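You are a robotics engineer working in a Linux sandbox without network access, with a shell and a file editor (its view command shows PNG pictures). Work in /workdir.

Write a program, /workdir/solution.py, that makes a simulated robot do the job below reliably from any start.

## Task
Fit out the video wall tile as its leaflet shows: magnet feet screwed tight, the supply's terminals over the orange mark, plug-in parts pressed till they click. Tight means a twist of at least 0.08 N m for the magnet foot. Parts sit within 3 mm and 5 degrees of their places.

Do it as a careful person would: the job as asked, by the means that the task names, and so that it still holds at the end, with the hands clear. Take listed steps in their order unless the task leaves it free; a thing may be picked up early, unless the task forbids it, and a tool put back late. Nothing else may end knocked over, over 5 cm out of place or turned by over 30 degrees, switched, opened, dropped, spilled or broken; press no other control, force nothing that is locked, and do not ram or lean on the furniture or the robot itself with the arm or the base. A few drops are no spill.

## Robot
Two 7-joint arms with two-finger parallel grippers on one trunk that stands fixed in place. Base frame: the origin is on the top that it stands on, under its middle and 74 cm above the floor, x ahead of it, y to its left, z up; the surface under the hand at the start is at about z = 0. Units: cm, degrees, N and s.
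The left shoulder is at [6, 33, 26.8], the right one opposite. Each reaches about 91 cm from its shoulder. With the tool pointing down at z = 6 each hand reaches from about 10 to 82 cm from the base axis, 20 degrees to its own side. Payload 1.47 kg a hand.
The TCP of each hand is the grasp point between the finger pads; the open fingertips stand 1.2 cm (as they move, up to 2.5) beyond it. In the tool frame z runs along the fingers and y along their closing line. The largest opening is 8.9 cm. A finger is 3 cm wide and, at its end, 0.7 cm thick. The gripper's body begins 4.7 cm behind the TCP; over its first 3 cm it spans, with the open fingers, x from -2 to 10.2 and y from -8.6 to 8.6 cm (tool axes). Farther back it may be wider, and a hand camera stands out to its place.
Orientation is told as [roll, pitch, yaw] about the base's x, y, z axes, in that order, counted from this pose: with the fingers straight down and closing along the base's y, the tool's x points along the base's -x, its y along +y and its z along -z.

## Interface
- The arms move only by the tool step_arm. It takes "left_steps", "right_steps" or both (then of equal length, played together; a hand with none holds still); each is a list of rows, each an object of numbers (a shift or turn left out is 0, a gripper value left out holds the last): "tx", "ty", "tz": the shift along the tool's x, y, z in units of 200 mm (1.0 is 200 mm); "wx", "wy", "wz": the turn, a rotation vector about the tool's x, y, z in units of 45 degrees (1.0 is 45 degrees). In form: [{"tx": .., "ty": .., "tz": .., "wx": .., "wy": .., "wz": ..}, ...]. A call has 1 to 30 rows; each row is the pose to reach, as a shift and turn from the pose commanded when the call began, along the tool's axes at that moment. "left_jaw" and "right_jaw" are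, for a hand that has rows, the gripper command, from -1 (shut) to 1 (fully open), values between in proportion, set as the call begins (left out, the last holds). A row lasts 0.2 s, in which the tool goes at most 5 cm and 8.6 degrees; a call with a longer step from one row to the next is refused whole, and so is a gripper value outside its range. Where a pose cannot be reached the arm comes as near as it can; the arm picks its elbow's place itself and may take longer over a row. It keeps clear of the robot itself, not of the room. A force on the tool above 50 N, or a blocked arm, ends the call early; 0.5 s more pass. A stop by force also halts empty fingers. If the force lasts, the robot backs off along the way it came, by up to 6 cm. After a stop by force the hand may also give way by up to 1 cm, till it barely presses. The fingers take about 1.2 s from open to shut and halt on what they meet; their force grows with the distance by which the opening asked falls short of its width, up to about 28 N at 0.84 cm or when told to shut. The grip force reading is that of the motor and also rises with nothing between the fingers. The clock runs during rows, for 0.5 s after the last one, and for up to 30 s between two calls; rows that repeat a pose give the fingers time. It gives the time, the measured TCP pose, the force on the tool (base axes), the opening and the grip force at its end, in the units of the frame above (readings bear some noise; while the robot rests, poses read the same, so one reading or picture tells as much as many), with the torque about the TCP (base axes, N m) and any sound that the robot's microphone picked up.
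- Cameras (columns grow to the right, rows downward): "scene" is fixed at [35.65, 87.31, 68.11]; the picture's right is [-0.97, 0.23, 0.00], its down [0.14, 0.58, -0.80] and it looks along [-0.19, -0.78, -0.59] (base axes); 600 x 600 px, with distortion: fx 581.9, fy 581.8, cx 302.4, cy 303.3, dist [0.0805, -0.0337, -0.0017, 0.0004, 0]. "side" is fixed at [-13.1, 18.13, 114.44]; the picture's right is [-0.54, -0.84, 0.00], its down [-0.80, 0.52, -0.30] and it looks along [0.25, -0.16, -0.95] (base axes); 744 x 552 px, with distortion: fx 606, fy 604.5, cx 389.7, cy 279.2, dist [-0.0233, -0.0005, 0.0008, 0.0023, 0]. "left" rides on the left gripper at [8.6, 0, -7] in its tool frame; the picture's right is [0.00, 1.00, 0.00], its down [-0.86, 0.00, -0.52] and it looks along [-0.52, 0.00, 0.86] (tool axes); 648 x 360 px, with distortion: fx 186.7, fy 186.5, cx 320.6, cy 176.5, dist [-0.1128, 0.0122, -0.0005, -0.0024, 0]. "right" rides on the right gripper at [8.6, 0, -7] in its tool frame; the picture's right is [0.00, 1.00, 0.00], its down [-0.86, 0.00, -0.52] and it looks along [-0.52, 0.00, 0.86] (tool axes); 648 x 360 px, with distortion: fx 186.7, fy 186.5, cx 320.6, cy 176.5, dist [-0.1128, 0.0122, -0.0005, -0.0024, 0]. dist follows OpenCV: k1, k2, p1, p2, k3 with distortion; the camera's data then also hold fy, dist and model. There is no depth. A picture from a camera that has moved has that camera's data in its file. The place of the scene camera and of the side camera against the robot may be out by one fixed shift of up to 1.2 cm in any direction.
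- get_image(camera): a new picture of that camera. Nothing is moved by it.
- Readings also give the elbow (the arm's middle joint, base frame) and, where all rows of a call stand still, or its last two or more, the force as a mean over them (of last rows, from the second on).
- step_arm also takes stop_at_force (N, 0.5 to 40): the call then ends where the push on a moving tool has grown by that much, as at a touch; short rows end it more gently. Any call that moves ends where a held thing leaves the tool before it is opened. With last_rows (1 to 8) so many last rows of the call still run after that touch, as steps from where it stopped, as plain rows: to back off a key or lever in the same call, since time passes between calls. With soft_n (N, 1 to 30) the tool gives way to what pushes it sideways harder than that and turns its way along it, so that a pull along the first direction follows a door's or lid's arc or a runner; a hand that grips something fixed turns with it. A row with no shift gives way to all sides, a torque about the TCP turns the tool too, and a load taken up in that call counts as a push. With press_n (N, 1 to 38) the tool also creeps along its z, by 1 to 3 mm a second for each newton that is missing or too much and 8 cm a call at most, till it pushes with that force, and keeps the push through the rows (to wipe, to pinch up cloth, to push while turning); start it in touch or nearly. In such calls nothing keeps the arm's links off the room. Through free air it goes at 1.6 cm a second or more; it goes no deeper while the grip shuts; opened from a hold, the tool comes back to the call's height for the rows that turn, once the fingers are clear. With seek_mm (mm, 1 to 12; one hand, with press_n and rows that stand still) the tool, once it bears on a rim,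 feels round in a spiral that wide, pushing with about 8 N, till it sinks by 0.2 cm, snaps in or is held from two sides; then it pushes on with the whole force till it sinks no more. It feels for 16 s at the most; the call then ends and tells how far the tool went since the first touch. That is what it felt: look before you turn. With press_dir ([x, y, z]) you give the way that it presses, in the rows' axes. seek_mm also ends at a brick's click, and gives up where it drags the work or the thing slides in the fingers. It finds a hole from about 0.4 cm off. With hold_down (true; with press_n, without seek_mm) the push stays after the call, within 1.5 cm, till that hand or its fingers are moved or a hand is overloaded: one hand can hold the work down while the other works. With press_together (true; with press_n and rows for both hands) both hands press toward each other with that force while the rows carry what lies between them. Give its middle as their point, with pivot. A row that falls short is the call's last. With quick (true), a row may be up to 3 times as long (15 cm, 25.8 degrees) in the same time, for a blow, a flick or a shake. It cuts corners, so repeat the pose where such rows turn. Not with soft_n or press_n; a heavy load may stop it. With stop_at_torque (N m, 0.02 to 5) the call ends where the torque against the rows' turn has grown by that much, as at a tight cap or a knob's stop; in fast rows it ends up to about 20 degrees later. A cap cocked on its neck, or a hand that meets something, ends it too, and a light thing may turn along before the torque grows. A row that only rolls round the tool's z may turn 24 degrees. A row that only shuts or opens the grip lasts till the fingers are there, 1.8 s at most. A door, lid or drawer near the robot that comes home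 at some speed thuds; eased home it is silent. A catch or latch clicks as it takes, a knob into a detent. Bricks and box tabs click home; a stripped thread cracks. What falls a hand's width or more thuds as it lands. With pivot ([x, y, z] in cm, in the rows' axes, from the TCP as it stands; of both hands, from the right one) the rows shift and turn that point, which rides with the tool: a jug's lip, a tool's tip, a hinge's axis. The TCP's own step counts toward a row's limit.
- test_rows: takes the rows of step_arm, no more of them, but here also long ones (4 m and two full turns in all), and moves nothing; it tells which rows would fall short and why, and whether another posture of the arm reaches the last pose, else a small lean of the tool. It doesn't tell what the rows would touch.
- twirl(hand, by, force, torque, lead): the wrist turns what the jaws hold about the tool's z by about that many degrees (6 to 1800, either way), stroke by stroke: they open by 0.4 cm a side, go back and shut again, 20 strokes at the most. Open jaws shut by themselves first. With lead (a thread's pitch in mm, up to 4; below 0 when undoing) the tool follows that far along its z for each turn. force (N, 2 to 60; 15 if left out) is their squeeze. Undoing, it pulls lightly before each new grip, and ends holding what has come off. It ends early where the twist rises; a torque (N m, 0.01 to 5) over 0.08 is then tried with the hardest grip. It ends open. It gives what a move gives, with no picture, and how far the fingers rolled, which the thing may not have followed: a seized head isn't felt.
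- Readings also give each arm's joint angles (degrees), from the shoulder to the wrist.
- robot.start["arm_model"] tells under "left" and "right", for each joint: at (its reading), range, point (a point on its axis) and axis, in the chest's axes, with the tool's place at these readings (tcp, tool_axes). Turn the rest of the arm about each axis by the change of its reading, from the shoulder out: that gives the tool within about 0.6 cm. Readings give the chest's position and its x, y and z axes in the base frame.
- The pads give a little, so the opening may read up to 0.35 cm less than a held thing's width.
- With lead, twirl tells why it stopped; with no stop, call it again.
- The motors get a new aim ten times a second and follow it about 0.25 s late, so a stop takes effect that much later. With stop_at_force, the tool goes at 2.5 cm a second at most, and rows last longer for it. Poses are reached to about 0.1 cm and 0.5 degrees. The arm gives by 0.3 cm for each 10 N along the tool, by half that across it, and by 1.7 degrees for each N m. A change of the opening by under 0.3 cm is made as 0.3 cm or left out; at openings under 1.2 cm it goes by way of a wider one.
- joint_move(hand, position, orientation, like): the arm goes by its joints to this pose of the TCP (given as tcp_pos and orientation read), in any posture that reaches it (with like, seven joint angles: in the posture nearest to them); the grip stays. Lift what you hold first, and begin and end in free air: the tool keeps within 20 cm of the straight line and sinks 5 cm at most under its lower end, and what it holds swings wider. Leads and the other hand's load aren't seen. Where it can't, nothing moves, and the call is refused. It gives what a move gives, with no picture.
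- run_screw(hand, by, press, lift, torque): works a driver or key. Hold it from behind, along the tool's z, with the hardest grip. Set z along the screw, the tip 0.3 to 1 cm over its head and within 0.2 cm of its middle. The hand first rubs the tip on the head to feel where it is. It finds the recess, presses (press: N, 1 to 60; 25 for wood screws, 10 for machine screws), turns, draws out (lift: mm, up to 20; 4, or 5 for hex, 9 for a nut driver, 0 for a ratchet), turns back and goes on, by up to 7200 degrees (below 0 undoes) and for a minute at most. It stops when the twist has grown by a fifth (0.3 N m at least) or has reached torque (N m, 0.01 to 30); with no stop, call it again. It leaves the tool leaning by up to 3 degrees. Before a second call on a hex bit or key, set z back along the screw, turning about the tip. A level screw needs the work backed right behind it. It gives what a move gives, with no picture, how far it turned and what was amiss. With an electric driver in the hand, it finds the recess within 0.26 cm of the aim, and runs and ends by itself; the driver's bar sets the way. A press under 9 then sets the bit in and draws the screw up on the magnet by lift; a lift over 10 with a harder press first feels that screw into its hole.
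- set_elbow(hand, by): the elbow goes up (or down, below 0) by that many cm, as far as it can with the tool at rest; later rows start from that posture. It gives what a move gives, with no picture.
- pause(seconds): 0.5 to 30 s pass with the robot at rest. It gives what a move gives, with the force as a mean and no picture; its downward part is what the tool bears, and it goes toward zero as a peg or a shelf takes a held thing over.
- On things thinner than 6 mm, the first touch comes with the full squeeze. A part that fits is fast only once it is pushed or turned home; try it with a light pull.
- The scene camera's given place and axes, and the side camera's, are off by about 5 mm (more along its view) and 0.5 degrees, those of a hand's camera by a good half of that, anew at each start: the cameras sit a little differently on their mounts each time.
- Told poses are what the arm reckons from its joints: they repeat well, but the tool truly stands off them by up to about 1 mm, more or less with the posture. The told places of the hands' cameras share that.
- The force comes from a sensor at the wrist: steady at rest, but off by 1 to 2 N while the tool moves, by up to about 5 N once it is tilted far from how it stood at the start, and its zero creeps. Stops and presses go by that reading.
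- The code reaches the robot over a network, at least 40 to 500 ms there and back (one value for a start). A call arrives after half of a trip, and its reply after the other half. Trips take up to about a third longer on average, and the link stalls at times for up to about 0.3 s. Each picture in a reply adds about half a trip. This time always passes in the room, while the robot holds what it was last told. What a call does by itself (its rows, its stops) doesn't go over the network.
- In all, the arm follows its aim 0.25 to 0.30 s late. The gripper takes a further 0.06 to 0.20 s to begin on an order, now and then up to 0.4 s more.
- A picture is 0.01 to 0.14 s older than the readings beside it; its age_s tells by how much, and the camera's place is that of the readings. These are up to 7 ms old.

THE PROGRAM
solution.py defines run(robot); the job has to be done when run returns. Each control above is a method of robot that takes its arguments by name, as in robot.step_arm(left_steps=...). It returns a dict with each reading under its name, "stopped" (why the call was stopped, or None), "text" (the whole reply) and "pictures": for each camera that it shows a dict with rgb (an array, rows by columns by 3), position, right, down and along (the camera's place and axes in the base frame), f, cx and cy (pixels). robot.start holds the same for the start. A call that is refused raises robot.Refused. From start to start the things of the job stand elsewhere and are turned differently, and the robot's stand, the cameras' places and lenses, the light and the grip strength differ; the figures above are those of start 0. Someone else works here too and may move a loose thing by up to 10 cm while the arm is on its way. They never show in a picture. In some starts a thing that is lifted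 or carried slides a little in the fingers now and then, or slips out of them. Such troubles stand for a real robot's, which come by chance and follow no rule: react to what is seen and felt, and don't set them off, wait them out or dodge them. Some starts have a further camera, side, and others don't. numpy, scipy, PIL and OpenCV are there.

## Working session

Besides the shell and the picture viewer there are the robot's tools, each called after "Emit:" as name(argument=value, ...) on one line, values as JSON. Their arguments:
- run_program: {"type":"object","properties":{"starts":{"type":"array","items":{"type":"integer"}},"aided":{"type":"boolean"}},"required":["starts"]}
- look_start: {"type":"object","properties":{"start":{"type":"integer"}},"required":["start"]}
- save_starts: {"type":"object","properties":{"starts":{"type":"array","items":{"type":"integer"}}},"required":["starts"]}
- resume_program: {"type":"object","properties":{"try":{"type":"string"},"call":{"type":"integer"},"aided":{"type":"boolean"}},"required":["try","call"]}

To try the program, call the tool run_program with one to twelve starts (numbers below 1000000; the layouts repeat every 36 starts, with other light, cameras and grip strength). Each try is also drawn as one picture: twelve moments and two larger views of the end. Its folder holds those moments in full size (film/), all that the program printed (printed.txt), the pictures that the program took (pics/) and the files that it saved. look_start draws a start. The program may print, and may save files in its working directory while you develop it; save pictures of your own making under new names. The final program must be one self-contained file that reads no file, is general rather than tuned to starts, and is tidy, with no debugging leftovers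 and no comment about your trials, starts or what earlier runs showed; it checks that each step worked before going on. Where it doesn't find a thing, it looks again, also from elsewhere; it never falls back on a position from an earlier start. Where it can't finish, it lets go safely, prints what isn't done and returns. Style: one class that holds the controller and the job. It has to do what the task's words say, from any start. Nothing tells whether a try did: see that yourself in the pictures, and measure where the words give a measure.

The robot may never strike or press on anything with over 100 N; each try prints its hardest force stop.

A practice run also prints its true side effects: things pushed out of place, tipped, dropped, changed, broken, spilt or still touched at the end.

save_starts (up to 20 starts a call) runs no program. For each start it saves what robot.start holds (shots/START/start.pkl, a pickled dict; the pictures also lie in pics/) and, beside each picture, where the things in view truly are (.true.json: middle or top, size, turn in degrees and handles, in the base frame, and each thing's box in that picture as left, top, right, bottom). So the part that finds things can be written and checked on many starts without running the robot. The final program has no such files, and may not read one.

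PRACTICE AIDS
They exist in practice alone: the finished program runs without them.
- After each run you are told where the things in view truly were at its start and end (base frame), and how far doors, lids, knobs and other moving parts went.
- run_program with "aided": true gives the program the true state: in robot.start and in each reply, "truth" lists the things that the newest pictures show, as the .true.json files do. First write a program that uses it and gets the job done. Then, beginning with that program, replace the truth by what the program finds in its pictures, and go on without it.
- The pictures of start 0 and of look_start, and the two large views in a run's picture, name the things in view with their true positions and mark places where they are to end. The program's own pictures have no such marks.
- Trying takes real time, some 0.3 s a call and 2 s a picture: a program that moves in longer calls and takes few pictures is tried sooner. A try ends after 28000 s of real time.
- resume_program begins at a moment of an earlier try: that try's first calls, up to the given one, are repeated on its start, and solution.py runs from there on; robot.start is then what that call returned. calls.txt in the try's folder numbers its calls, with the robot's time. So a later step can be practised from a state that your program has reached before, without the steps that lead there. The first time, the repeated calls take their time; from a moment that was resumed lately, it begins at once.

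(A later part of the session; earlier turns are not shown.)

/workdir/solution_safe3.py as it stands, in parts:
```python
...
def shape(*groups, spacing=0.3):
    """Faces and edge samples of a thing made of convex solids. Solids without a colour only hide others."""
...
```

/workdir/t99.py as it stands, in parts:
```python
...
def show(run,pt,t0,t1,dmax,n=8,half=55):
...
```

View /workdir/v/a.png

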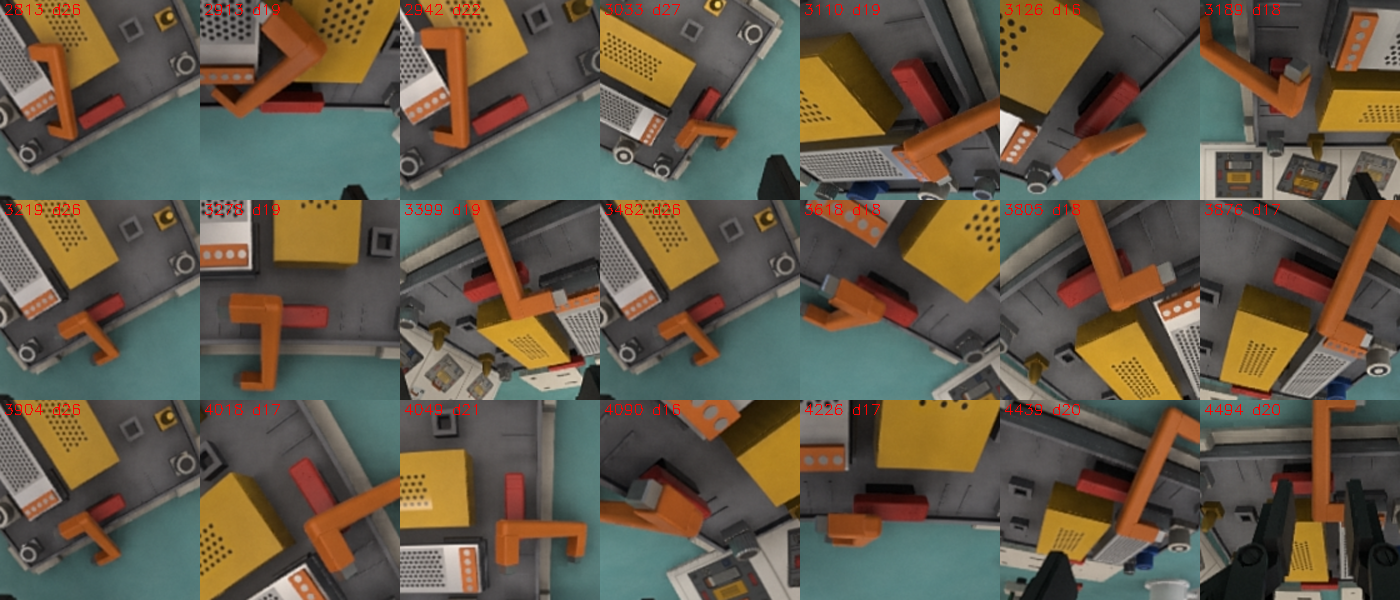

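View /workdir/runs/087_start250/film.png

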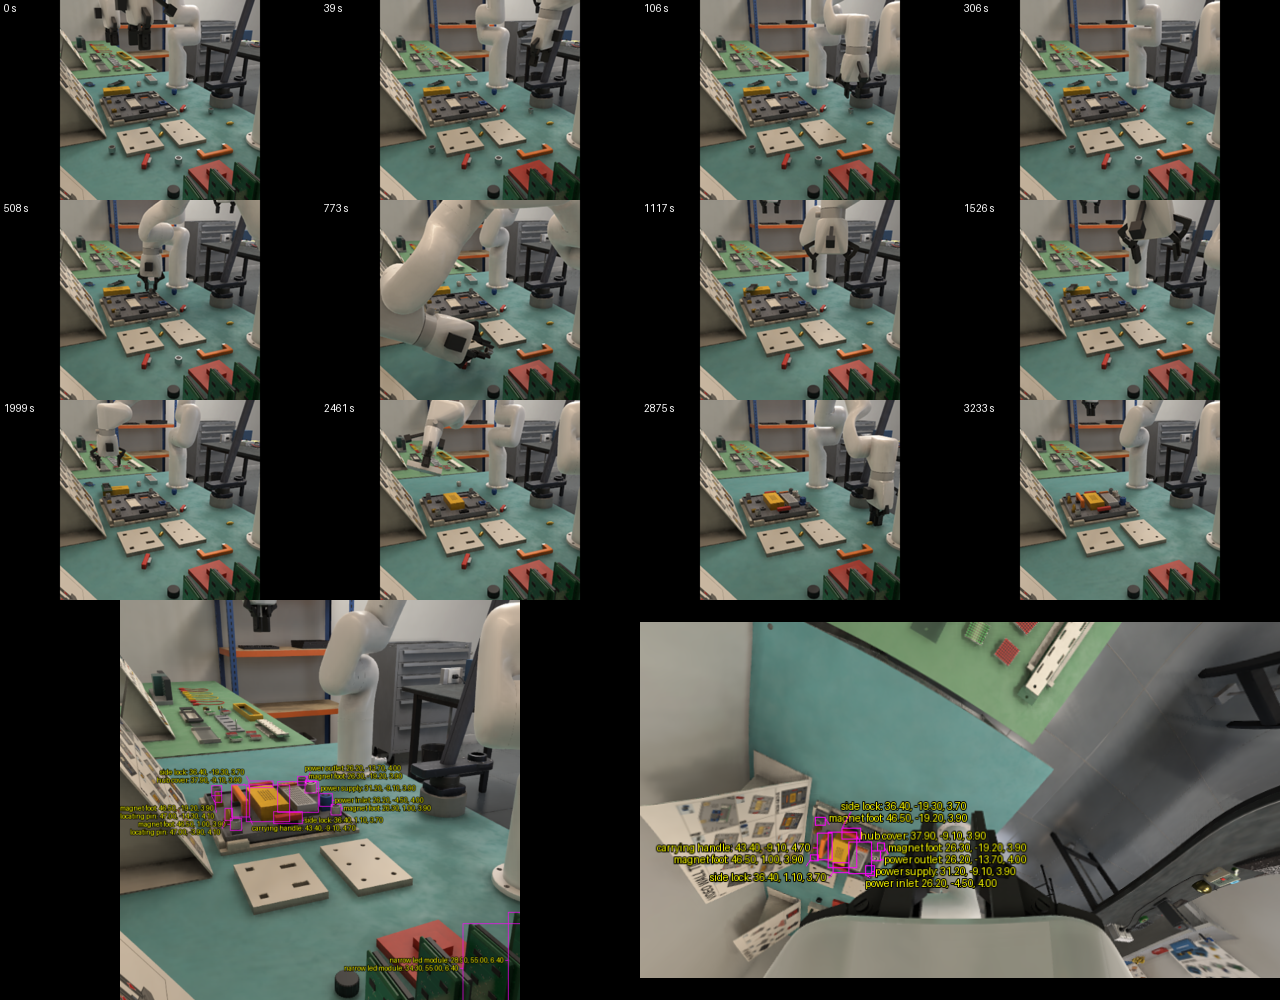

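```bash
cd /workdir; export OMP_NUM_THREADS=1 OPENBLAS_NUM_THREADS=1; python3 - <<'E'
from t99 import *
cv2.imwrite('v/a.png',np.vstack([show('087_start250',(41,-33,3),1000,1600,40,7,70),show('087_start250',(41,-33,3),1600,2060,26,7,80)]))
E
cat src/c_things.py | sed -n 1,211p
```

```text
# ---------------------------------------------------------------------- the things of the job

def resting(body, turn=np.eye(3), period=360):
    """A way to rest on level ground, and how that looks from above. The look repeats after period degrees."""
    corners = body.corners @ turn.T
    low, high = corners.min(0), corners.max(0)
    place = pose((*-(turn @ body.core.mean(0))[:2], -low[2]), turn)
    length = np.linalg.norm((high - low)[:2])
    scale = int(np.clip(round(18 / length), 2, 4))
    return Record(body=body, pose=place, period=period, scale=scale, height=0.8 * (high - low)[2], kind=None,
                  picture=top_view(body, place, scale, 0.6),
                  yaws=np.arange(0, period or 1, 10 if length > 9 else 15 if length > 4 else 30))


def grasps(use, width, tips, along=(0, 0, -1), closing=(0, 1, 0), cost=0.0):
    """Tool poses in a part's frame, with the camera to either side.

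    The fingertips stand at one of the points tips, and the fingers point along a direction. use says what the
    grasp is good for: to fit the part, to give it to the other hand, or only to move it.
    """
    turn = axes(np.cross(closing, along), along)
    return [Record(use=use, width=width, cost=cost + 0.5 * ((rank + 1) // 2) ** 2,
                   pose=pose(tip, turn @ rot("z", flip)) @ pose((0, 0, -tip_depth(width))))
            for rank, tip in enumerate(np.reshape(tips, (-1, 3))) for flip in (0, 180)]


def awkward(grasp):
    """Other forms of a grasp for tight places: with an end of the fingertips, and leaning about that end."""
    to_tips = pose((0, 0, tip_depth(grasp.width)))
    return [Record(use="move", width=grasp.width, cost=grasp.cost + extra,
                   pose=grasp.pose @ to_tips @ pose((-overlap * side, 0, 0)) @ pose(turn=rot("y", side * lean))
                   @ pose((1.5 * side, 0, 0)) @ inv(to_tips))
            for overlap, extra, leans in ((0.45, 0.5, (0, 12, 23, 34, 45)), (0.2, 4, (0, 12)))
            for side in (-1, 1) for lean in leans]


def prods(turn, rear, crest):
    """Poses of the shut hand, turned a given way, to move a part along x: behind its rear, and on its crest.

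    Behind it, the fingertips stand near the ground, or high enough to pass over the tile's rim or its sockets.
    """
    balls = finger_spheres(0)
    centres = balls[:, :3] @ turn.T
    under = centres[:, 2] - balls[:, 3]
    under, lowest = under - under.min(), under.min()
    tip = np.r_[centres[under < 0.2, :2].mean(0), lowest]
    places = [("drag", 7 + abs(side), crest - tip + (0, side, 0)) for side in (0, -0.4, 0.4)]
    for level in (0.25, 0.68, 1.08, 1.5):
        pushing = under < crest[2] - level - 0.25
        if pushing.any():
            front = (centres[:, 0] + balls[:, 3])[under < crest[2] - level].max()
            places += [("push", level + abs(side), (rear - 0.4 - front, side - tip[1], level - lowest))
                       for side in (0, -0.7, 0.7)]
    return [Record(use=use, width=0, cost=cost, pose=pose(place, turn)) for use, cost, place in places]


def kind(name, rests, seats=(), holds=(), rim=0.8, joint="plugged", fallen=()):
    """A kind of thing. The first rest is the one in which it is fitted; fallen ones are looked for after a fall.

    Seats are in the tile's frame and lie rim below the top of their sockets.
    """
    body, period = rests[0].body, rests[0].period
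    low, high = body.corners.min(0), body.corners.max(0)
    half = (high - low) / 2
    radius = max(half[2], 0.9)
    spread = [np.linspace(-1, 1, int(np.ceil(side / radius))) * max(side - 0.7 * radius, 0) for side in half[:2]]
    made = Record(name=name, rests=rests, fallen=list(fallen), body=body, rim=rim, joint=joint,
                  seats=[flat(*seat) for seat in seats],
                  grasps=list(holds) + [other for grasp in holds if grasp.use == "move" for other in awkward(grasp)],
                  turns=np.array([flat(0, 0, 0, yaw) for yaw in range(0, 360, period or 15)]),
                  balls=np.array([(x, y, half[2], 1.2 * radius) for x, y in itertools.product(*spread)]))
    for rest in rests + made.fallen:
        rest.kind = made
    return made


# Where a hand waits before it comes down, empty and with a part, and before it closes in on a part in the other hand.
HOVER, LOW_HOVER = pose((0, 0, -6)), pose((0, 0, -3.5))
STAND_OFF = (pose((-4, 0, -6)), pose((0.5, 0, -2.5)))
# The axis of a foot that is carried aslant: three steps of lean, each to twelve sides.
LEANS = np.array([rot("z", yaw) @ rot("y", angle) @ (0, 0, 1) for angle in (20, 40, 60) for yaw in range(0, 360, 30)])
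# Turns that point the axis of a round part every way.
TUMBLES = [rot("z", yaw) @ rot("x", angle) for angle in range(0, 181, 30)
           for yaw in np.linspace(0, 360, 1 + int(9 * np.sin(np.radians(angle))), endpoint=False)]
# How the shut hand may be turned to push or drag a part.
PRODS = [lean @ rot("z", yaw) @ DOWN for yaw in range(0, 360, 90)
         for lean in [np.eye(3)] + [rot(axis, angle) for axis in "xy" for angle in (-45, -22, 22, 45)]]
# Spots round the tile, in its frame, from which the whole table is seen.
SPOTS = ((3, -7), (3, 7), (21, 36), (-2, 36), (-25, 36), (-25, 12), (-25, -12), (-25, -36), (-2, -36), (21, -36))
MOUNT = pose((8.6, 0, -7), axes((0, 1, 0), (-0.5175, 0, 0.8557)))
OPEN_PADS = shape(slab("black", 1.45, 0.375, -2.95, 1.06, both(0, 4.845)),
                  slab(None, 1.55, 0.4, -3.2, 0.5, both(0, 5.5)), slab(None, 1.7, 3.2, -7, -2.5, both(0, 7.7)))

# The tile's frame lies on the table under its middle; x runs from the power sockets to the pins' sockets.
TILE = shape(
    slab("grey", 12.2, 12.2, 0, 2.4),
    slab("grey", 1, 1, 2.4, 3.39, mirrored(10.1, 10.1)), slab("silver", 1, 1, 3.39, 3.4, mirrored(10.1, 10.1)),
    drum("black", 0.21, 3.4, 3.41, mirrored(10.1, 10.1)),
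    slab("yellow", 0.92, 0.92, 2.4, 3.4, both(10.6, 5.2)), drum("black", 0.32, 3.4, 3.41, both(10.6, 5.2)),
    slab("grey", 1, 1, 2.4, 3.4, both(7, 4.4)), slab("black", 0.51, 0.51, 3.4, 3.41, both(6.97, 4.39)),
    slab("white", 2.12, 5.24, 2.98, 2.99, (1.4, 0)), slab("black", 1.61, 0.2, 2.99, 3, both(1.4, 4)),
    slab("grey", 1.8, 0.9, 2.4, 3.4, both(0, 10.15)), slab("black", 1.25, 0.51, 3.4, 3.41, both(0, 10.15)),
    slab("grey", 2.45, 0.2, 2.4, 3.6, both(1.4, 5.8)), slab("grey", 2.6, 0.15, 2.4, 3.4, both(-5.2, 7.25)),
    slab("grey", 0.15, 1.85, 2.4, 3.4, both(-2.8, 5.35) + both(-7.6, 5.35)),
    slab("orange", 1.93, 0.63, 2.4, 2.43, (-5.2, -6.1)), slab("blue", 1.52, 1.52, 2.4, 3.4, (-10.2, 4.6)),
    slab("white", 1.52, 1.52, 3.39, 3.4, (-10.2, -4.6)), drum("dark", 0.91, 3.4, 3.41, (-10.2, -4.6)),
    slab(None, 0.2, 12.5, 0, 3, mirrored(12.3, 0)), slab(None, 12.5, 0.2, 0, 3, mirrored(0, 12.3)),
    slab(None, 13.75, 13.75, 0, 1), spacing=0.4)
TILE_REST = resting(TILE)
FIXTURE = shape(slab("silver", 13.75, 13.75, 0, 1), slab("grey", 0.2, 12.55, 0, 3, mirrored(12.35, 0)),
                slab("grey", 12.55, 0.2, 0, 3, mirrored(0, 12.35)), slab("silver", 0.55, 2, 0, 2.2, mirrored(13.2, 10.5)),
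                slab("silver", 2, 0.55, 0, 2.2, mirrored(10.5, 13.2)), spacing=9)
# The leaflet leans away from the tile; its frame lies in the middle of its lower edge, with z up along its face.
LEAFLET = shape(slab("white", 0.15, 21, 0, 30.5, (0.15, 0)), spacing=1.0)
LEAFLET_STAND = shape(slab("silver", 9.6, 21, 0, 0.2, (9.7, 0)), spacing=9)
LEAFLET_LEAN = pose((0, 0, 0.1), rot("y", 30))
HOLDERS = (
    kind("magnet holder", [resting(shape(
        slab("white", 4.87, 8.08, 0, 1.3),
        drum("dark", 0.3, 1.3, 1.31, mirrored(2.7, 5.57) + mirrored(2.7, 0))), period=180)]),
    kind("lock holder", [resting(shape(
        slab("white", 5.85, 6.85, 0, 1.3), slab("grey", 1.25, 0.5, 1.3, 1.31, both(-2.58, 3.28)),
        slab("grey", 0.5, 0.5, 1.3, 1.31, both(3.56, 4.4))))]))

# A part's frame lies under its middle as it is fitted, with x along its length.
SIDE, OVER = rot("x", 90), rot("x", 180)
X, Y, Z = np.eye(3)
FOOT = shape(drum("grey", 0.2, 0, 0.7), drum("silver", 0.98, 0.7, 0.71), drum("steel", 0.98, 0.71, 2.28),
             drum("silver", 0.98, 2.28, 2.29), drum("dark", 0.68, 2.29, 2.3))
LYING_FOOT = shape(drum("dark", 0.2, 0, 0.7), drum("dark", 0.98, 0.7, 0.71), drum("silver", 0.98, 0.71, 2.29),
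                   drum("black", 0.68, 2.29, 2.3))
SHADED_FOOT = shape(drum("silver", 0.2, 0, 0.7), drum("silver", 0.98, 0.7, 0.71), drum("dark", 0.98, 0.71, 2.28),
                    drum("silver", 0.98, 2.28, 2.29), drum("dark", 0.68, 2.29, 2.3))
BOARD = shape(slab("green", 5.4, 2.3, 0.6, 0.8), slab("dark", 3.3, 1.74, 0.8, 1.3),
              slab("black", 2.44, 0.17, 1.3, 1.31, both(0, 1.19)), slab("silver", 0.7, 1.74, 0.8, 1.7, mirrored(4.55, 0)),
              slab("gold", 0.15, 1.5, 0, 0.6, mirrored(4, 0)))
CARD = shape(slab("blue", 3.4, 1.8, 0.52, 0.7), slab("silver", 1.55, 1.5, 0.7, 1.53),
             slab("dark", 0.53, 0.66, 0.7, 0.8, mirrored(2.48, 0)), slab("gold", 2.3, 0.12, 0, 0.52, both(0, 1.19)))
COVER = shape(slab("yellow", 6.45, 2.9, 0, 3))
SUPPLY = shape(slab("steel", 7.02, 2.22, 0, 2.39), slab("white", 7.02, 2.22, 2.39, 2.4),
               slab("orange", 0.66, 1.98, 2.4, 2.9, (6.14, 0)))
INLET, OUTLET = (shape(drum(colour, 0.85, 0, 0.8), drum(colour, 1.3, 0.8, 2.78), drum("dark", 0.9, 2.78, 2.79),
                       drum(colour, 0.5, 2.79, 2.8)) for colour in ("blue", "white"))
LOCK = shape(slab("red", 2.65, 0.8, 0.8, 2.08), slab("silver", 1.22, 0.48, 0, 0.8))
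PIN = shape(drum("gold", 0.27, 0, 0.8), drum("gold", 0.62, 0.8, 2.1), drum("gold", 0.62, 2.1, 2.9, taper=0.42))
HANDLE = shape(slab("orange", 5.05, 0.7, 2.85, 4.17), slab("orange", 0.62, 0.68, 0.8, 2.85, mirrored(4.43, 0)),
               slab("silver", 0.48, 0.48, 0, 0.8, mirrored(4.4, 0)))


def along_length(height, *offsets):
    return [(x, 0, height) for x in dict.fromkeys([0] + [side * offset for offset in offsets for side in (1, -1)])]


def from_above(width, height, slide=0.0, *ends):
    """The grasps of an upright part: in its middle or a little to either side, and to move it, at its ends too."""
    return grasps("fit", width, along_length(height, slide)) + grasps("move", width, along_length(height, *ends))


def from_below(width, height, x=0.0, closing=Y):
    """The grasps of a part that lies upside down; they leave its top to the other hand."""
    return grasps("give", width, along_length(height, x)[-2:], Z, closing)


def plug(name, body, y):
    return kind(name, [resting(body, period=0)], [(-10.2, y, 2.6, 0)],
                from_above(2.6, 1.2) + from_below(1.7, 0.65) + grasps("give", 1.7, (0, -0.8, -0.98), -Y, X)
                + grasps("move", 2.6, (0, -0.9, 1.8), -Y, X), fallen=[resting(body, SIDE), resting(body, OVER, 0)])


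# The parts in the leaflet's order.
PARTS = (
    kind("magnet foot", [resting(FOOT, period=0), resting(LYING_FOOT, SIDE)],
         [(*place, 2.7, 0) for place in mirrored(10.1, 10.1)],
         from_above(1.96, 1.1) + grasps("fit", 1.96, (0, 0, 1.45), cost=1.5) + from_below(0.4, 0.58)
         + grasps("give", 1.96, (0, -0.7, -0.35), -Y, X) + grasps("move", 1.96, (0, -0.7, 1.5), -Y, X)
         + grasps("move", 2.3, (0, -0.7, 1.15), -Y, Z) + grasps("move", 1.6, [(0, 0.28, 1.5), (0, 0.52, 1.5)], -Y, Z, 1)
         + grasps("move", 1.96, (0, 0, 1.9), Z),
         0.7, "screwed", [resting(FOOT, OVER, 0), resting(FOOT, rot("x", 42))]),
    kind("hub board", [resting(BOARD, period=180)], [(1.4, 0, 2.47, 90)],
         from_above(4.6, 0.25, 1.5, 3.8) + grasps("move", 3.48, along_length(0.95, 4.55)[1:])
         + from_below(4.6, 1.3, 3.6),
         0.52, fallen=[resting(BOARD, OVER, 180)]),
    kind("receiving card", [resting(CARD, period=180)], [(1.4, 0, 3.25, 90)],
         from_above(3.0, 0.82) + grasps("move", 6.8, (0, 0, 0.2), -Z, X) + from_below(6.8, 1.2, closing=X)
         + grasps("move", 3.6, along_length(0.2, 2.4)[1:], cost=0.5) + grasps("move", 3.6, (0, 0, 1.2), Z),
         0.53, fallen=[resting(CARD, OVER, 180)]),
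    kind("hub cover", [resting(COVER, period=180)], [(1.4, 0, 2.4, 90)],
         from_above(5.8, 1.3, 1.5, 3.8) + from_below(5.8, 1.7, 3.8)
         + grasps("give", 3.0, [(x, 0, 1.5) for x in (-5.2, 5.2)], -Y, Z), 1.2, "laid",
         [resting(COVER, OVER, 180), resting(COVER, SIDE, 180)]),
    kind("power supply", [resting(SUPPLY)], [(-5.2, 0, 2.4, -90)],
         from_above(4.4, 1.2, 1.2, 3, 4.6) + from_below(4.4, 1.7, 3.5)
         + [grasp for side in (-Y, Y) for grasp in grasps("give", 2.4, [(x, 0, 1.2) for x in (-3.5, 3.5)], side, Z)],
         1.0, "laid", [resting(SUPPLY, turn) for turn in (OVER, SIDE, SIDE.T)]),
    plug("power inlet", INLET, 4.6),
    plug("power outlet", OUTLET, -4.6),
    kind("side lock", [resting(LOCK, period=180), resting(LOCK, SIDE)], [(0, side * 10.15, 2.6, 0) for side in (-1, 1)],
         from_above(1.6, 1.0) + from_below(5.3, 1.7, closing=X)
         + grasps("give", 5.3, [(0, -0.55, 0.5), (0, -0.55, 1.4)], -Y, X) + grasps("move", 5.3, (0, -0.55, 1.4), -Y, X)
         + grasps("move", 2.08, (0, -0.55, 1.04), -Y, Z) + grasps("move", 1.6, (0, 0, 1.7), Z),
         fallen=[resting(LOCK, OVER, 180)]),
    kind("locating pin", [resting(PIN, period=0), resting(PIN, SIDE)], [(10.6, side * 5.2, 2.6, 0) for side in (-1, 1)],
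         from_above(1.24, 1.0) + grasps("give", 0.54, (0, -0.42, -1), -Y, X)
         + grasps("move", 1.24, (0, -0.42, 1.45), -Y, X) + grasps("move", 2.9, (0, -0.42, 1.45), -Y, Z)),
    kind("carrying handle", [resting(HANDLE, period=180), resting(HANDLE, SIDE)], [(6.97, 0, 2.6, 90)],
         from_above(1.4, 2.7) + from_below(1.36, 2.4, 4.43)
         + grasps("give", 1.24, [(x, -0.48, 1.1) for x in (-4.43, 4.43)], -Y, X)
         + grasps("move", 1.32, [(x, -0.48, 3.51) for x in (0, -2, 2)], -Y, Z)
         + grasps("move", 1.24, [(x, -0.48, 1.1) for x in (-4.43, 4.43)], -Y, X), fallen=[resting(HANDLE, OVER, 180)]))
```

View /workdir/v/a.png

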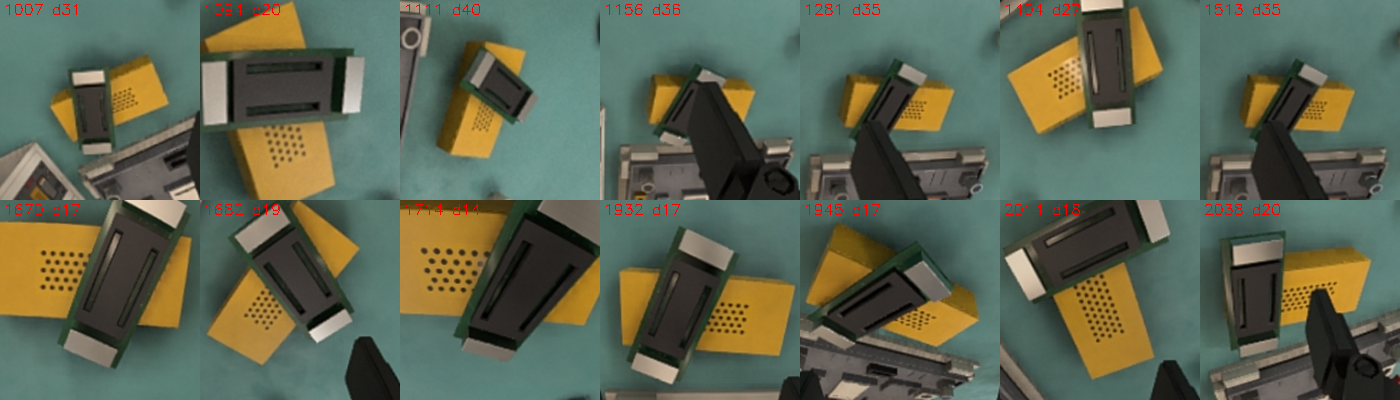

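```bash
cd /workdir; ls runs/087_start244/film; python3 - <<'E'
import cv2,glob,numpy as np
F=sorted(glob.glob('/workdir/runs/087_start244/film/*'))
ims=[]
for f in F[1:7]:
    im=cv2.imread(f); print(f,im.shape); h,w=im.shape[:2]
    c=im[int(.02*h):int(.42*h),int(.5*w):w]; c=cv2.resize(c,(500,400),interpolation=cv2.INTER_CUBIC); cv2.putText(c,f.split('/')[-1],(3,16),0,.6,(0,0,255),2); ims.append(c)
cv2.imwrite('v/a.png',np.vstack([np.hstack(ims[:3]),np.hstack(ims[3:6])]))
E
```

```text
00_0s.png
01_48s.png
02_137s.png
03_217s.png
04_368s.png
05_712s.png
06_1104s.png
07_1364s.png
08_1706s.png
09_2129s.png
10_2763s.png
11_3261s.png
/workdir/runs/087_start244/film/01_48s.png (400, 640, 3)
/workdir/runs/087_start244/film/02_137s.png (400, 640, 3)
/workdir/runs/087_start244/film/03_217s.png (400, 640, 3)
/workdir/runs/087_start244/film/04_368s.png (400, 640, 3)
/workdir/runs/087_start244/film/05_712s.png (400, 640, 3)
/workdir/runs/087_start244/film/06_1104s.png (400, 640, 3)
```

View /workdir/v/a.png

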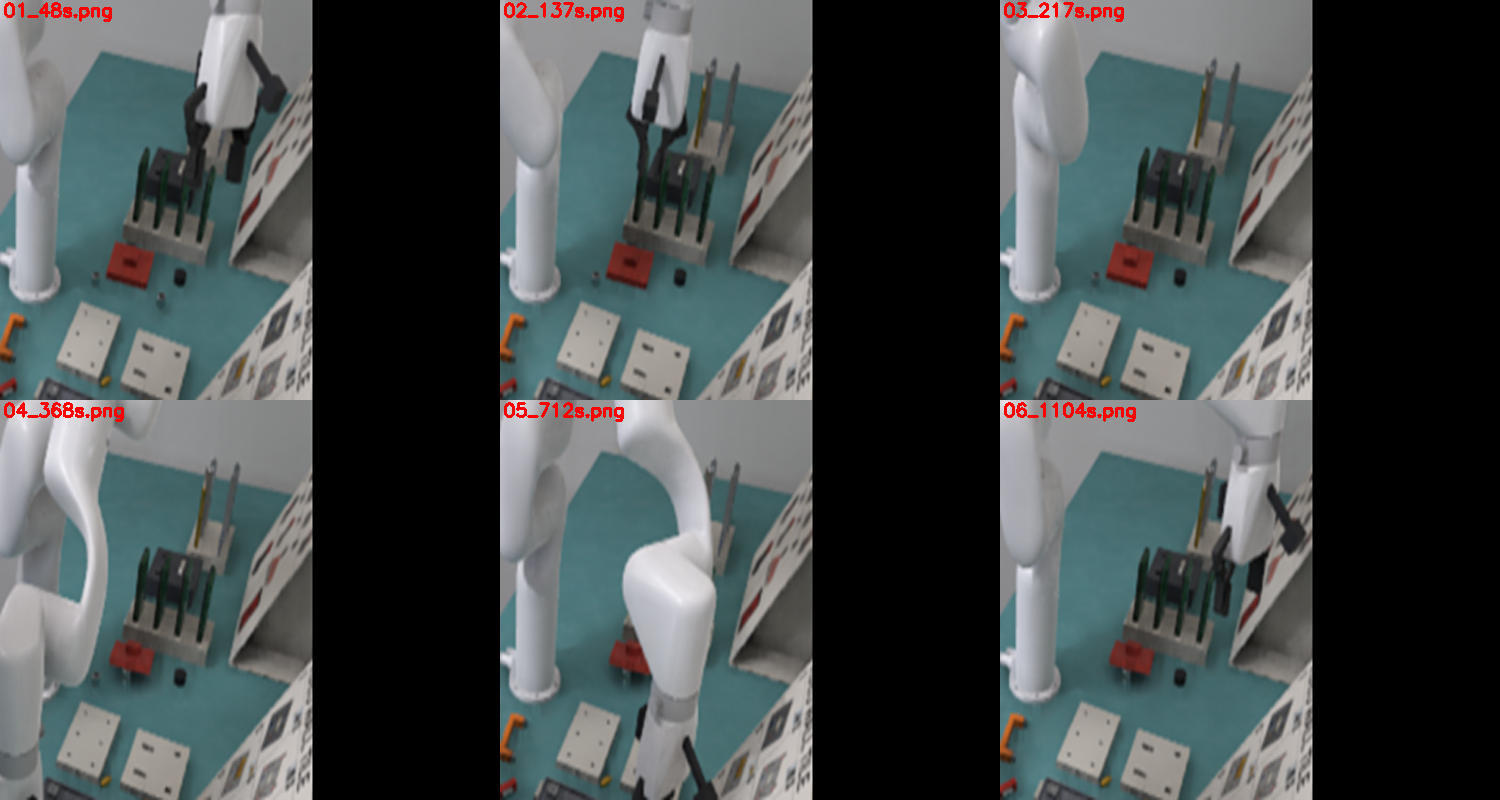

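```bash
cd /workdir; export OMP_NUM_THREADS=1 OPENBLAS_NUM_THREADS=1; cat vt.py | head -40; sed -n '/^def align/,/^def backdrop/p' src/b_vision.py; sed -n '/^def scan/,$p' src/b_vision.py; nproc
```

```text
"""dev helpers for vision tests"""
import pickle,sys,glob,time,os
os.system('cd /workdir && python3 -c "import glob;open(\'core.py\',\'w\').write(\'\'.join(open(f).read() for f in sorted(glob.glob(\'src/*.py\'))))"')
from core import *
import core
from mont import mont
np.set_printoptions(precision=2,suppress=True,linewidth=170)
NOM=pose((8.65,0,-7.1),axes((0,1,0),(-.5175,0,.8557)))
def toolof(rd,h): return pose(rd[h+'_tcp_pos'],Rotation.from_euler('xyz',rd[h+'_orientation'],degrees=True).as_matrix()@DOWN)
def mkview(p,mount=NOM,gain=1.,rd=None,h=None):
    rd=rd or p['rd']; h=h or p['cam']; T=toolof(rd,h)
    rgb=cv2.GaussianBlur(np.float32(p['rgb']),(0,0),.5)*np.float32(gain)
    return Record(rgb=p['rgb'],tones=tone(rgb),camera=T@mount,tool=T,hand=h,width=rd[h+'_width'],focal=np.array([p['f'],p['fy']]),centre=np.array([p['cx'],p['cy']]),lens=p['dist'],size=np.array([648,360]),screens=[(gripper_shape(rd[h+'_width']),T)],balls=np.zeros((0,4)))
def overlay(view,body,place,n=400,reach=2,half=None,edges=True,at=None):
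    uv=project(view,carry(place,body.corners)); c=(uv.min(0)+uv.max(0))/2 if at is None else np.array(at); half=half or (uv.max(0)-uv.min(0)).max()/2+6
    k=n/(2*half); M=np.array([[-k,0,n/2+k*c[0]],[0,-k,n/2+k*c[1]]])
    im=cv2.warpAffine(view.rgb[:,:,::-1],M,(n,n),flags=cv2.INTER_CUBIC); im=((im/255)**.75*290).clip(0,255).astype(np.uint8)
    e=find_edges(view,body,place,reach) if edges else None
    if e:
        px=project(view,carry(place,e.points)); q=px+e.across*e.offset[:,None]
        for a,b,t in zip(px@M[:,:2].T+M[:,2],q@M[:,:2].T+M[:,2],e.trust):
            cv2.circle(im,tuple(np.int32(a*16)),20,(255,0,255),-1,cv2.LINE_AA,4)
            if t>.3: cv2.line(im,tuple(np.int32(a*16)),tuple(np.int32(b*16)),(0,255,0),1,cv2.LINE_AA,4)
    return im
def load(r):
    f=open(glob.glob(f'/workdir/runs/{r}/pics.pkl')[0],'rb'); L=[]
    while f.peek(1):
        p=pickle.load(f); L+=p if isinstance(p,list) else [dict(p,rgb=cv2.imdecode(p['rgb'],1))]
    return L
def label(im,t): cv2.putText(im,str(t),(3,14),0,.45,(0,255,255),1,cv2.LINE_AA); return im
def vec(T): return np.r_[T[:3,3],Rotation.from_matrix(T[:3,:3]).as_rotvec(degrees=True)]
from scipy.optimize import least_squares
from scipy.spatial import cKDTree
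def bundle(build,x0,sig,obs,reaches=(3,2,1.5,1.5),names=None):
    """build(x)->dict of bodies ; obs(x)->list of (bodykey, place, view). Gauss-Newton on x with prior sig"""
    x=np.array(x0,float); sig=np.array(sig,float)
    for reach in reaches:
        B=build(x); O=obs(x); E=[]
        for k,T,v in O:
            e=find_edges(v,B[k],T,reach)
def align(body, place, views, freedom, turned=np.eye(3), reaches=(4, 3, 2, 1.5)):
    """Moves a body till its outlines lie on the pictures' edges.

    freedom says how far it may shift along and turn about the axes `turned`. Returns the pose and the
    share of the outline that was found.
    """
    frame = pose(carry(place, body.middle), turned)
    scale = np.r_[freedom[:3], np.radians(freedom[3:])]
    amount, support = np.zeros(6), 0.0

    def moved(by):
        return frame @ twist(by * scale) @ inv(frame) @ place

    def misses(by):
        now = moved(by)
        return np.concatenate([(project(edge.view, carry(now, edge.points)) * edge.across).sum(1) - edge.goal
                               for edge in edges])

    for reach in reaches:
        edges = [edge for edge in (find_edges(view, body, moved(amount), reach) for view in views) if edge]
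        if not edges:
            return place, 0.0
        trust, length = (np.concatenate([getattr(edge, name) for edge in edges]) for name in ("trust", "length"))
        miss = misses(amount)
        jacobian = np.column_stack([(misses(amount + nudge) - miss) / 0.01 for nudge in 0.01 * np.eye(6)])
        for spread in (0.6 * reach, 0.4 * reach, 0.3 * reach, 0.3 * reach):
            weighted = jacobian.T * trust * length / (1 + (miss / spread) ** 2)
            change = -np.linalg.solve(weighted @ jacobian + np.eye(6), weighted @ miss + amount)
            amount, miss = amount + change, miss + jacobian @ change
        support = float(np.average(trust * (np.abs(miss) < 1), weights=length))
    return moved(amount), support


def backdrop(eye, known, points):
def scan(view, known, centre, size, within=None):
    """A level square of a picture: how it differs from what the table and the known things alone would show."""
    eye, corner = view.camera[:3, 3], np.array(centre[:2]) - size / 2
    steps = (np.arange(5 * size) + 0.5) / 5
    points = np.stack([*np.meshgrid(corner[0] + steps, corner[1] + steps), np.full((5 * size,) * 2, LEVEL)], -1)
    coarse = points[2::5, 2::5].reshape(-1, 3)
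    distance = np.linalg.norm(coarse - eye, axis=1)
    shown = (((eye[2] - LEVEL) / distance) ** 3 > 0.25) & visible(view, coarse) & (within is None or within(coarse))
    shown = cv2.resize(np.float32(shown).reshape(size, size), (5 * size,) * 2) > 0.7
    expected, surface = backdrop(eye, known, points.reshape(-1, 3))
    expected = cv2.GaussianBlur(expected.reshape(points.shape), (0, 0), 0.8)
    return Record(view=view, corner=corner, size=size, expected=expected, surface=surface.reshape(shown.shape),
                  points=points, change=(sample(view.tones, project(view, points)) - expected) * shown[..., None])


def since(old, patch, added):
    """A scan in which only that counts which has turned up since an older picture from the same place.

    Over things known to have been added, it stays as it is.
    """
    pixels, square = project(old, patch.points), np.ones((3, 3), np.uint8)
    now, before = sample(patch.view.tones, project(patch.view, patch.points)), sample(old.tones, pixels)
    fresh = now - np.clip(now, sample(cv2.erode(old.tones, square), pixels), sample(cv2.dilate(old.tones, square), pixels))
    strange, was_strange = (cv2.GaussianBlur(np.linalg.norm(difference * (1, 1, 0.5), axis=-1), (0, 0), 1.2)
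                            for difference in (patch.change, before - patch.expected))
    covered = backdrop(patch.view.camera[:3, 3], added, patch.points.reshape(-1, 3))[1].reshape(strange.shape) > 0
    inside, outside = (ndimage.binary_erosion(area, square, 3)[..., None] for area in (covered, ~covered))
    return Record(**{**vars(patch), "expected": np.where(inside, patch.expected, before),
                     "change": patch.change * inside + fresh * outside * (strange > 0.6 * was_strange)[..., None]})


def search(patch, rest, least):
    """Places in a scan that look like a thing at rest, each with a score and with how much of the scan it explains."""
    eye, pad = patch.view.camera[:3, 3], len(rest.picture) // 2
    change, expected = (cv2.copyMakeBorder(
        cv2.resize(layer, (patch.size * rest.scale,) * 2, interpolation=cv2.INTER_AREA), *[pad] * 4, border)
        for layer, border in ((patch.change, cv2.BORDER_CONSTANT), (patch.expected, cv2.BORDER_REPLICATE)))
    mixed, energy = np.dstack([change, -(change * expected).sum(-1)]), (change ** 2).sum(-1)
    zoom = (eye[2] - LEVEL) / (eye[2] - rest.height - min(patch.surface[(5 * patch.size // 2,) * 2], 2.4))
    turned = np.array([cv2.warpAffine(rest.picture, cv2.getRotationMatrix2D((pad, pad), -yaw, zoom),
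                                      rest.picture.shape[:2]) for yaw in rest.yaws])
    contrast = (turned[..., :3] ** 2).sum() / len(turned) + cv2.matchTemplate(
        np.dstack([expected, (expected ** 2).sum(-1)]),
        (turned[..., :4] * turned[..., 3:4]).mean(0) * np.float32([-2, -2, -2, 1]), cv2.TM_CCORR)
    overlaps = [cv2.matchTemplate(mixed, layers[..., :4].copy(), cv2.TM_CCORR) for layers in turned]
    scores = [2 * overlap / (cv2.matchTemplate(energy + 0.004, layers[..., 4].copy(), cv2.TM_CCORR) + contrast)
              for overlap, layers in zip(overlaps, turned)]
    best, finds = np.max(scores, axis=0), []
    for row, column in np.argwhere((best == ndimage.maximum_filter(best, pad)) & (best > least)):
        turn = np.argmax([score[row, column] for score in scores])
        ground = patch.surface[row * 5 // rest.scale, column * 5 // rest.scale]
        point = np.r_[patch.corner + (np.array([column, row]) + 0.5) / rest.scale, LEVEL]
        point += (eye - point) * (ground + rest.height - LEVEL) / (eye[2] - LEVEL)
        finds.append(Record(kind=rest.kind, rest=rest, body=rest.body, view=patch.view, score=best[row, column],
                            gain=(2 * overlaps[turn] - contrast)[row, column] / rest.scale ** 2,
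                            place=flat(*point[:2], ground, rest.yaws[turn]) @ rest.pose))
    return sorted(finds, key=lambda find: -find.score)


def middle(thing):
    return carry(thing.place, thing.body.middle)


def blocks_of(things):
    return [block(thing.place, *box) for thing in things for box in thing.body.boxes]


def likeness(view, body, place, known):
    """How well a picture shows the body at a place, and not round it: 1 at best, 0 if it is hidden."""
    eye, centre = view.camera[:3, 3], carry(place, body.middle)
    facing = axes(np.cross(view.camera[:3, 1], centre - eye), centre - eye)
    steps = np.linspace(-1, 1, int(np.clip(14 * body.radius, 36, 64))) * (body.radius + 0.7)
    grid = centre + np.stack(np.meshgrid(steps, steps), -1) @ facing[:, :2].T
    points = grid.reshape(-1, 3)
    hit, depth = cast(body, carry(inv(place), eye), carry(inv(place), points))
    shown = visible(view, eye + (points - eye) * np.minimum(depth, 1)[:, None])
    away, nearest = ndimage.distance_transform_edt((hit < 0).reshape(grid.shape[:2]), steps[1] - steps[0],
                                                   return_indices=True)
    wanted = body.tones[hit.reshape(away.shape)[tuple(nearest)].ravel()]
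    shown &= wanted[:, 2] > 0
    inside, around = shown & (hit >= 0), shown & (away.ravel() > 0.15) & (away.ravel() < 0.8)
    if inside.sum() < 0.35 * (hit >= 0).sum() or around.sum() < 10:
        return 0.0
    seen, ground = sample(view.tones, project(view, grid)).reshape(-1, 3), backdrop(eye, known, points)[0]
    ground += np.median((seen - ground)[around], axis=0)
    seen, wanted = seen - ground, wanted - ground
    contrast = (wanted ** 2).sum(1)
    agreement = np.maximum(2 * (seen * wanted).sum(1) / ((seen ** 2).sum(1) + contrast + 1e-3), 0)
    weight = contrast / (contrast + 0.03) + 1e-6
    return float(np.average(agreement[inside], weights=weight[inside])
                 * (1 - np.average(agreement[around] ** 2, weights=weight[around])))
1
```

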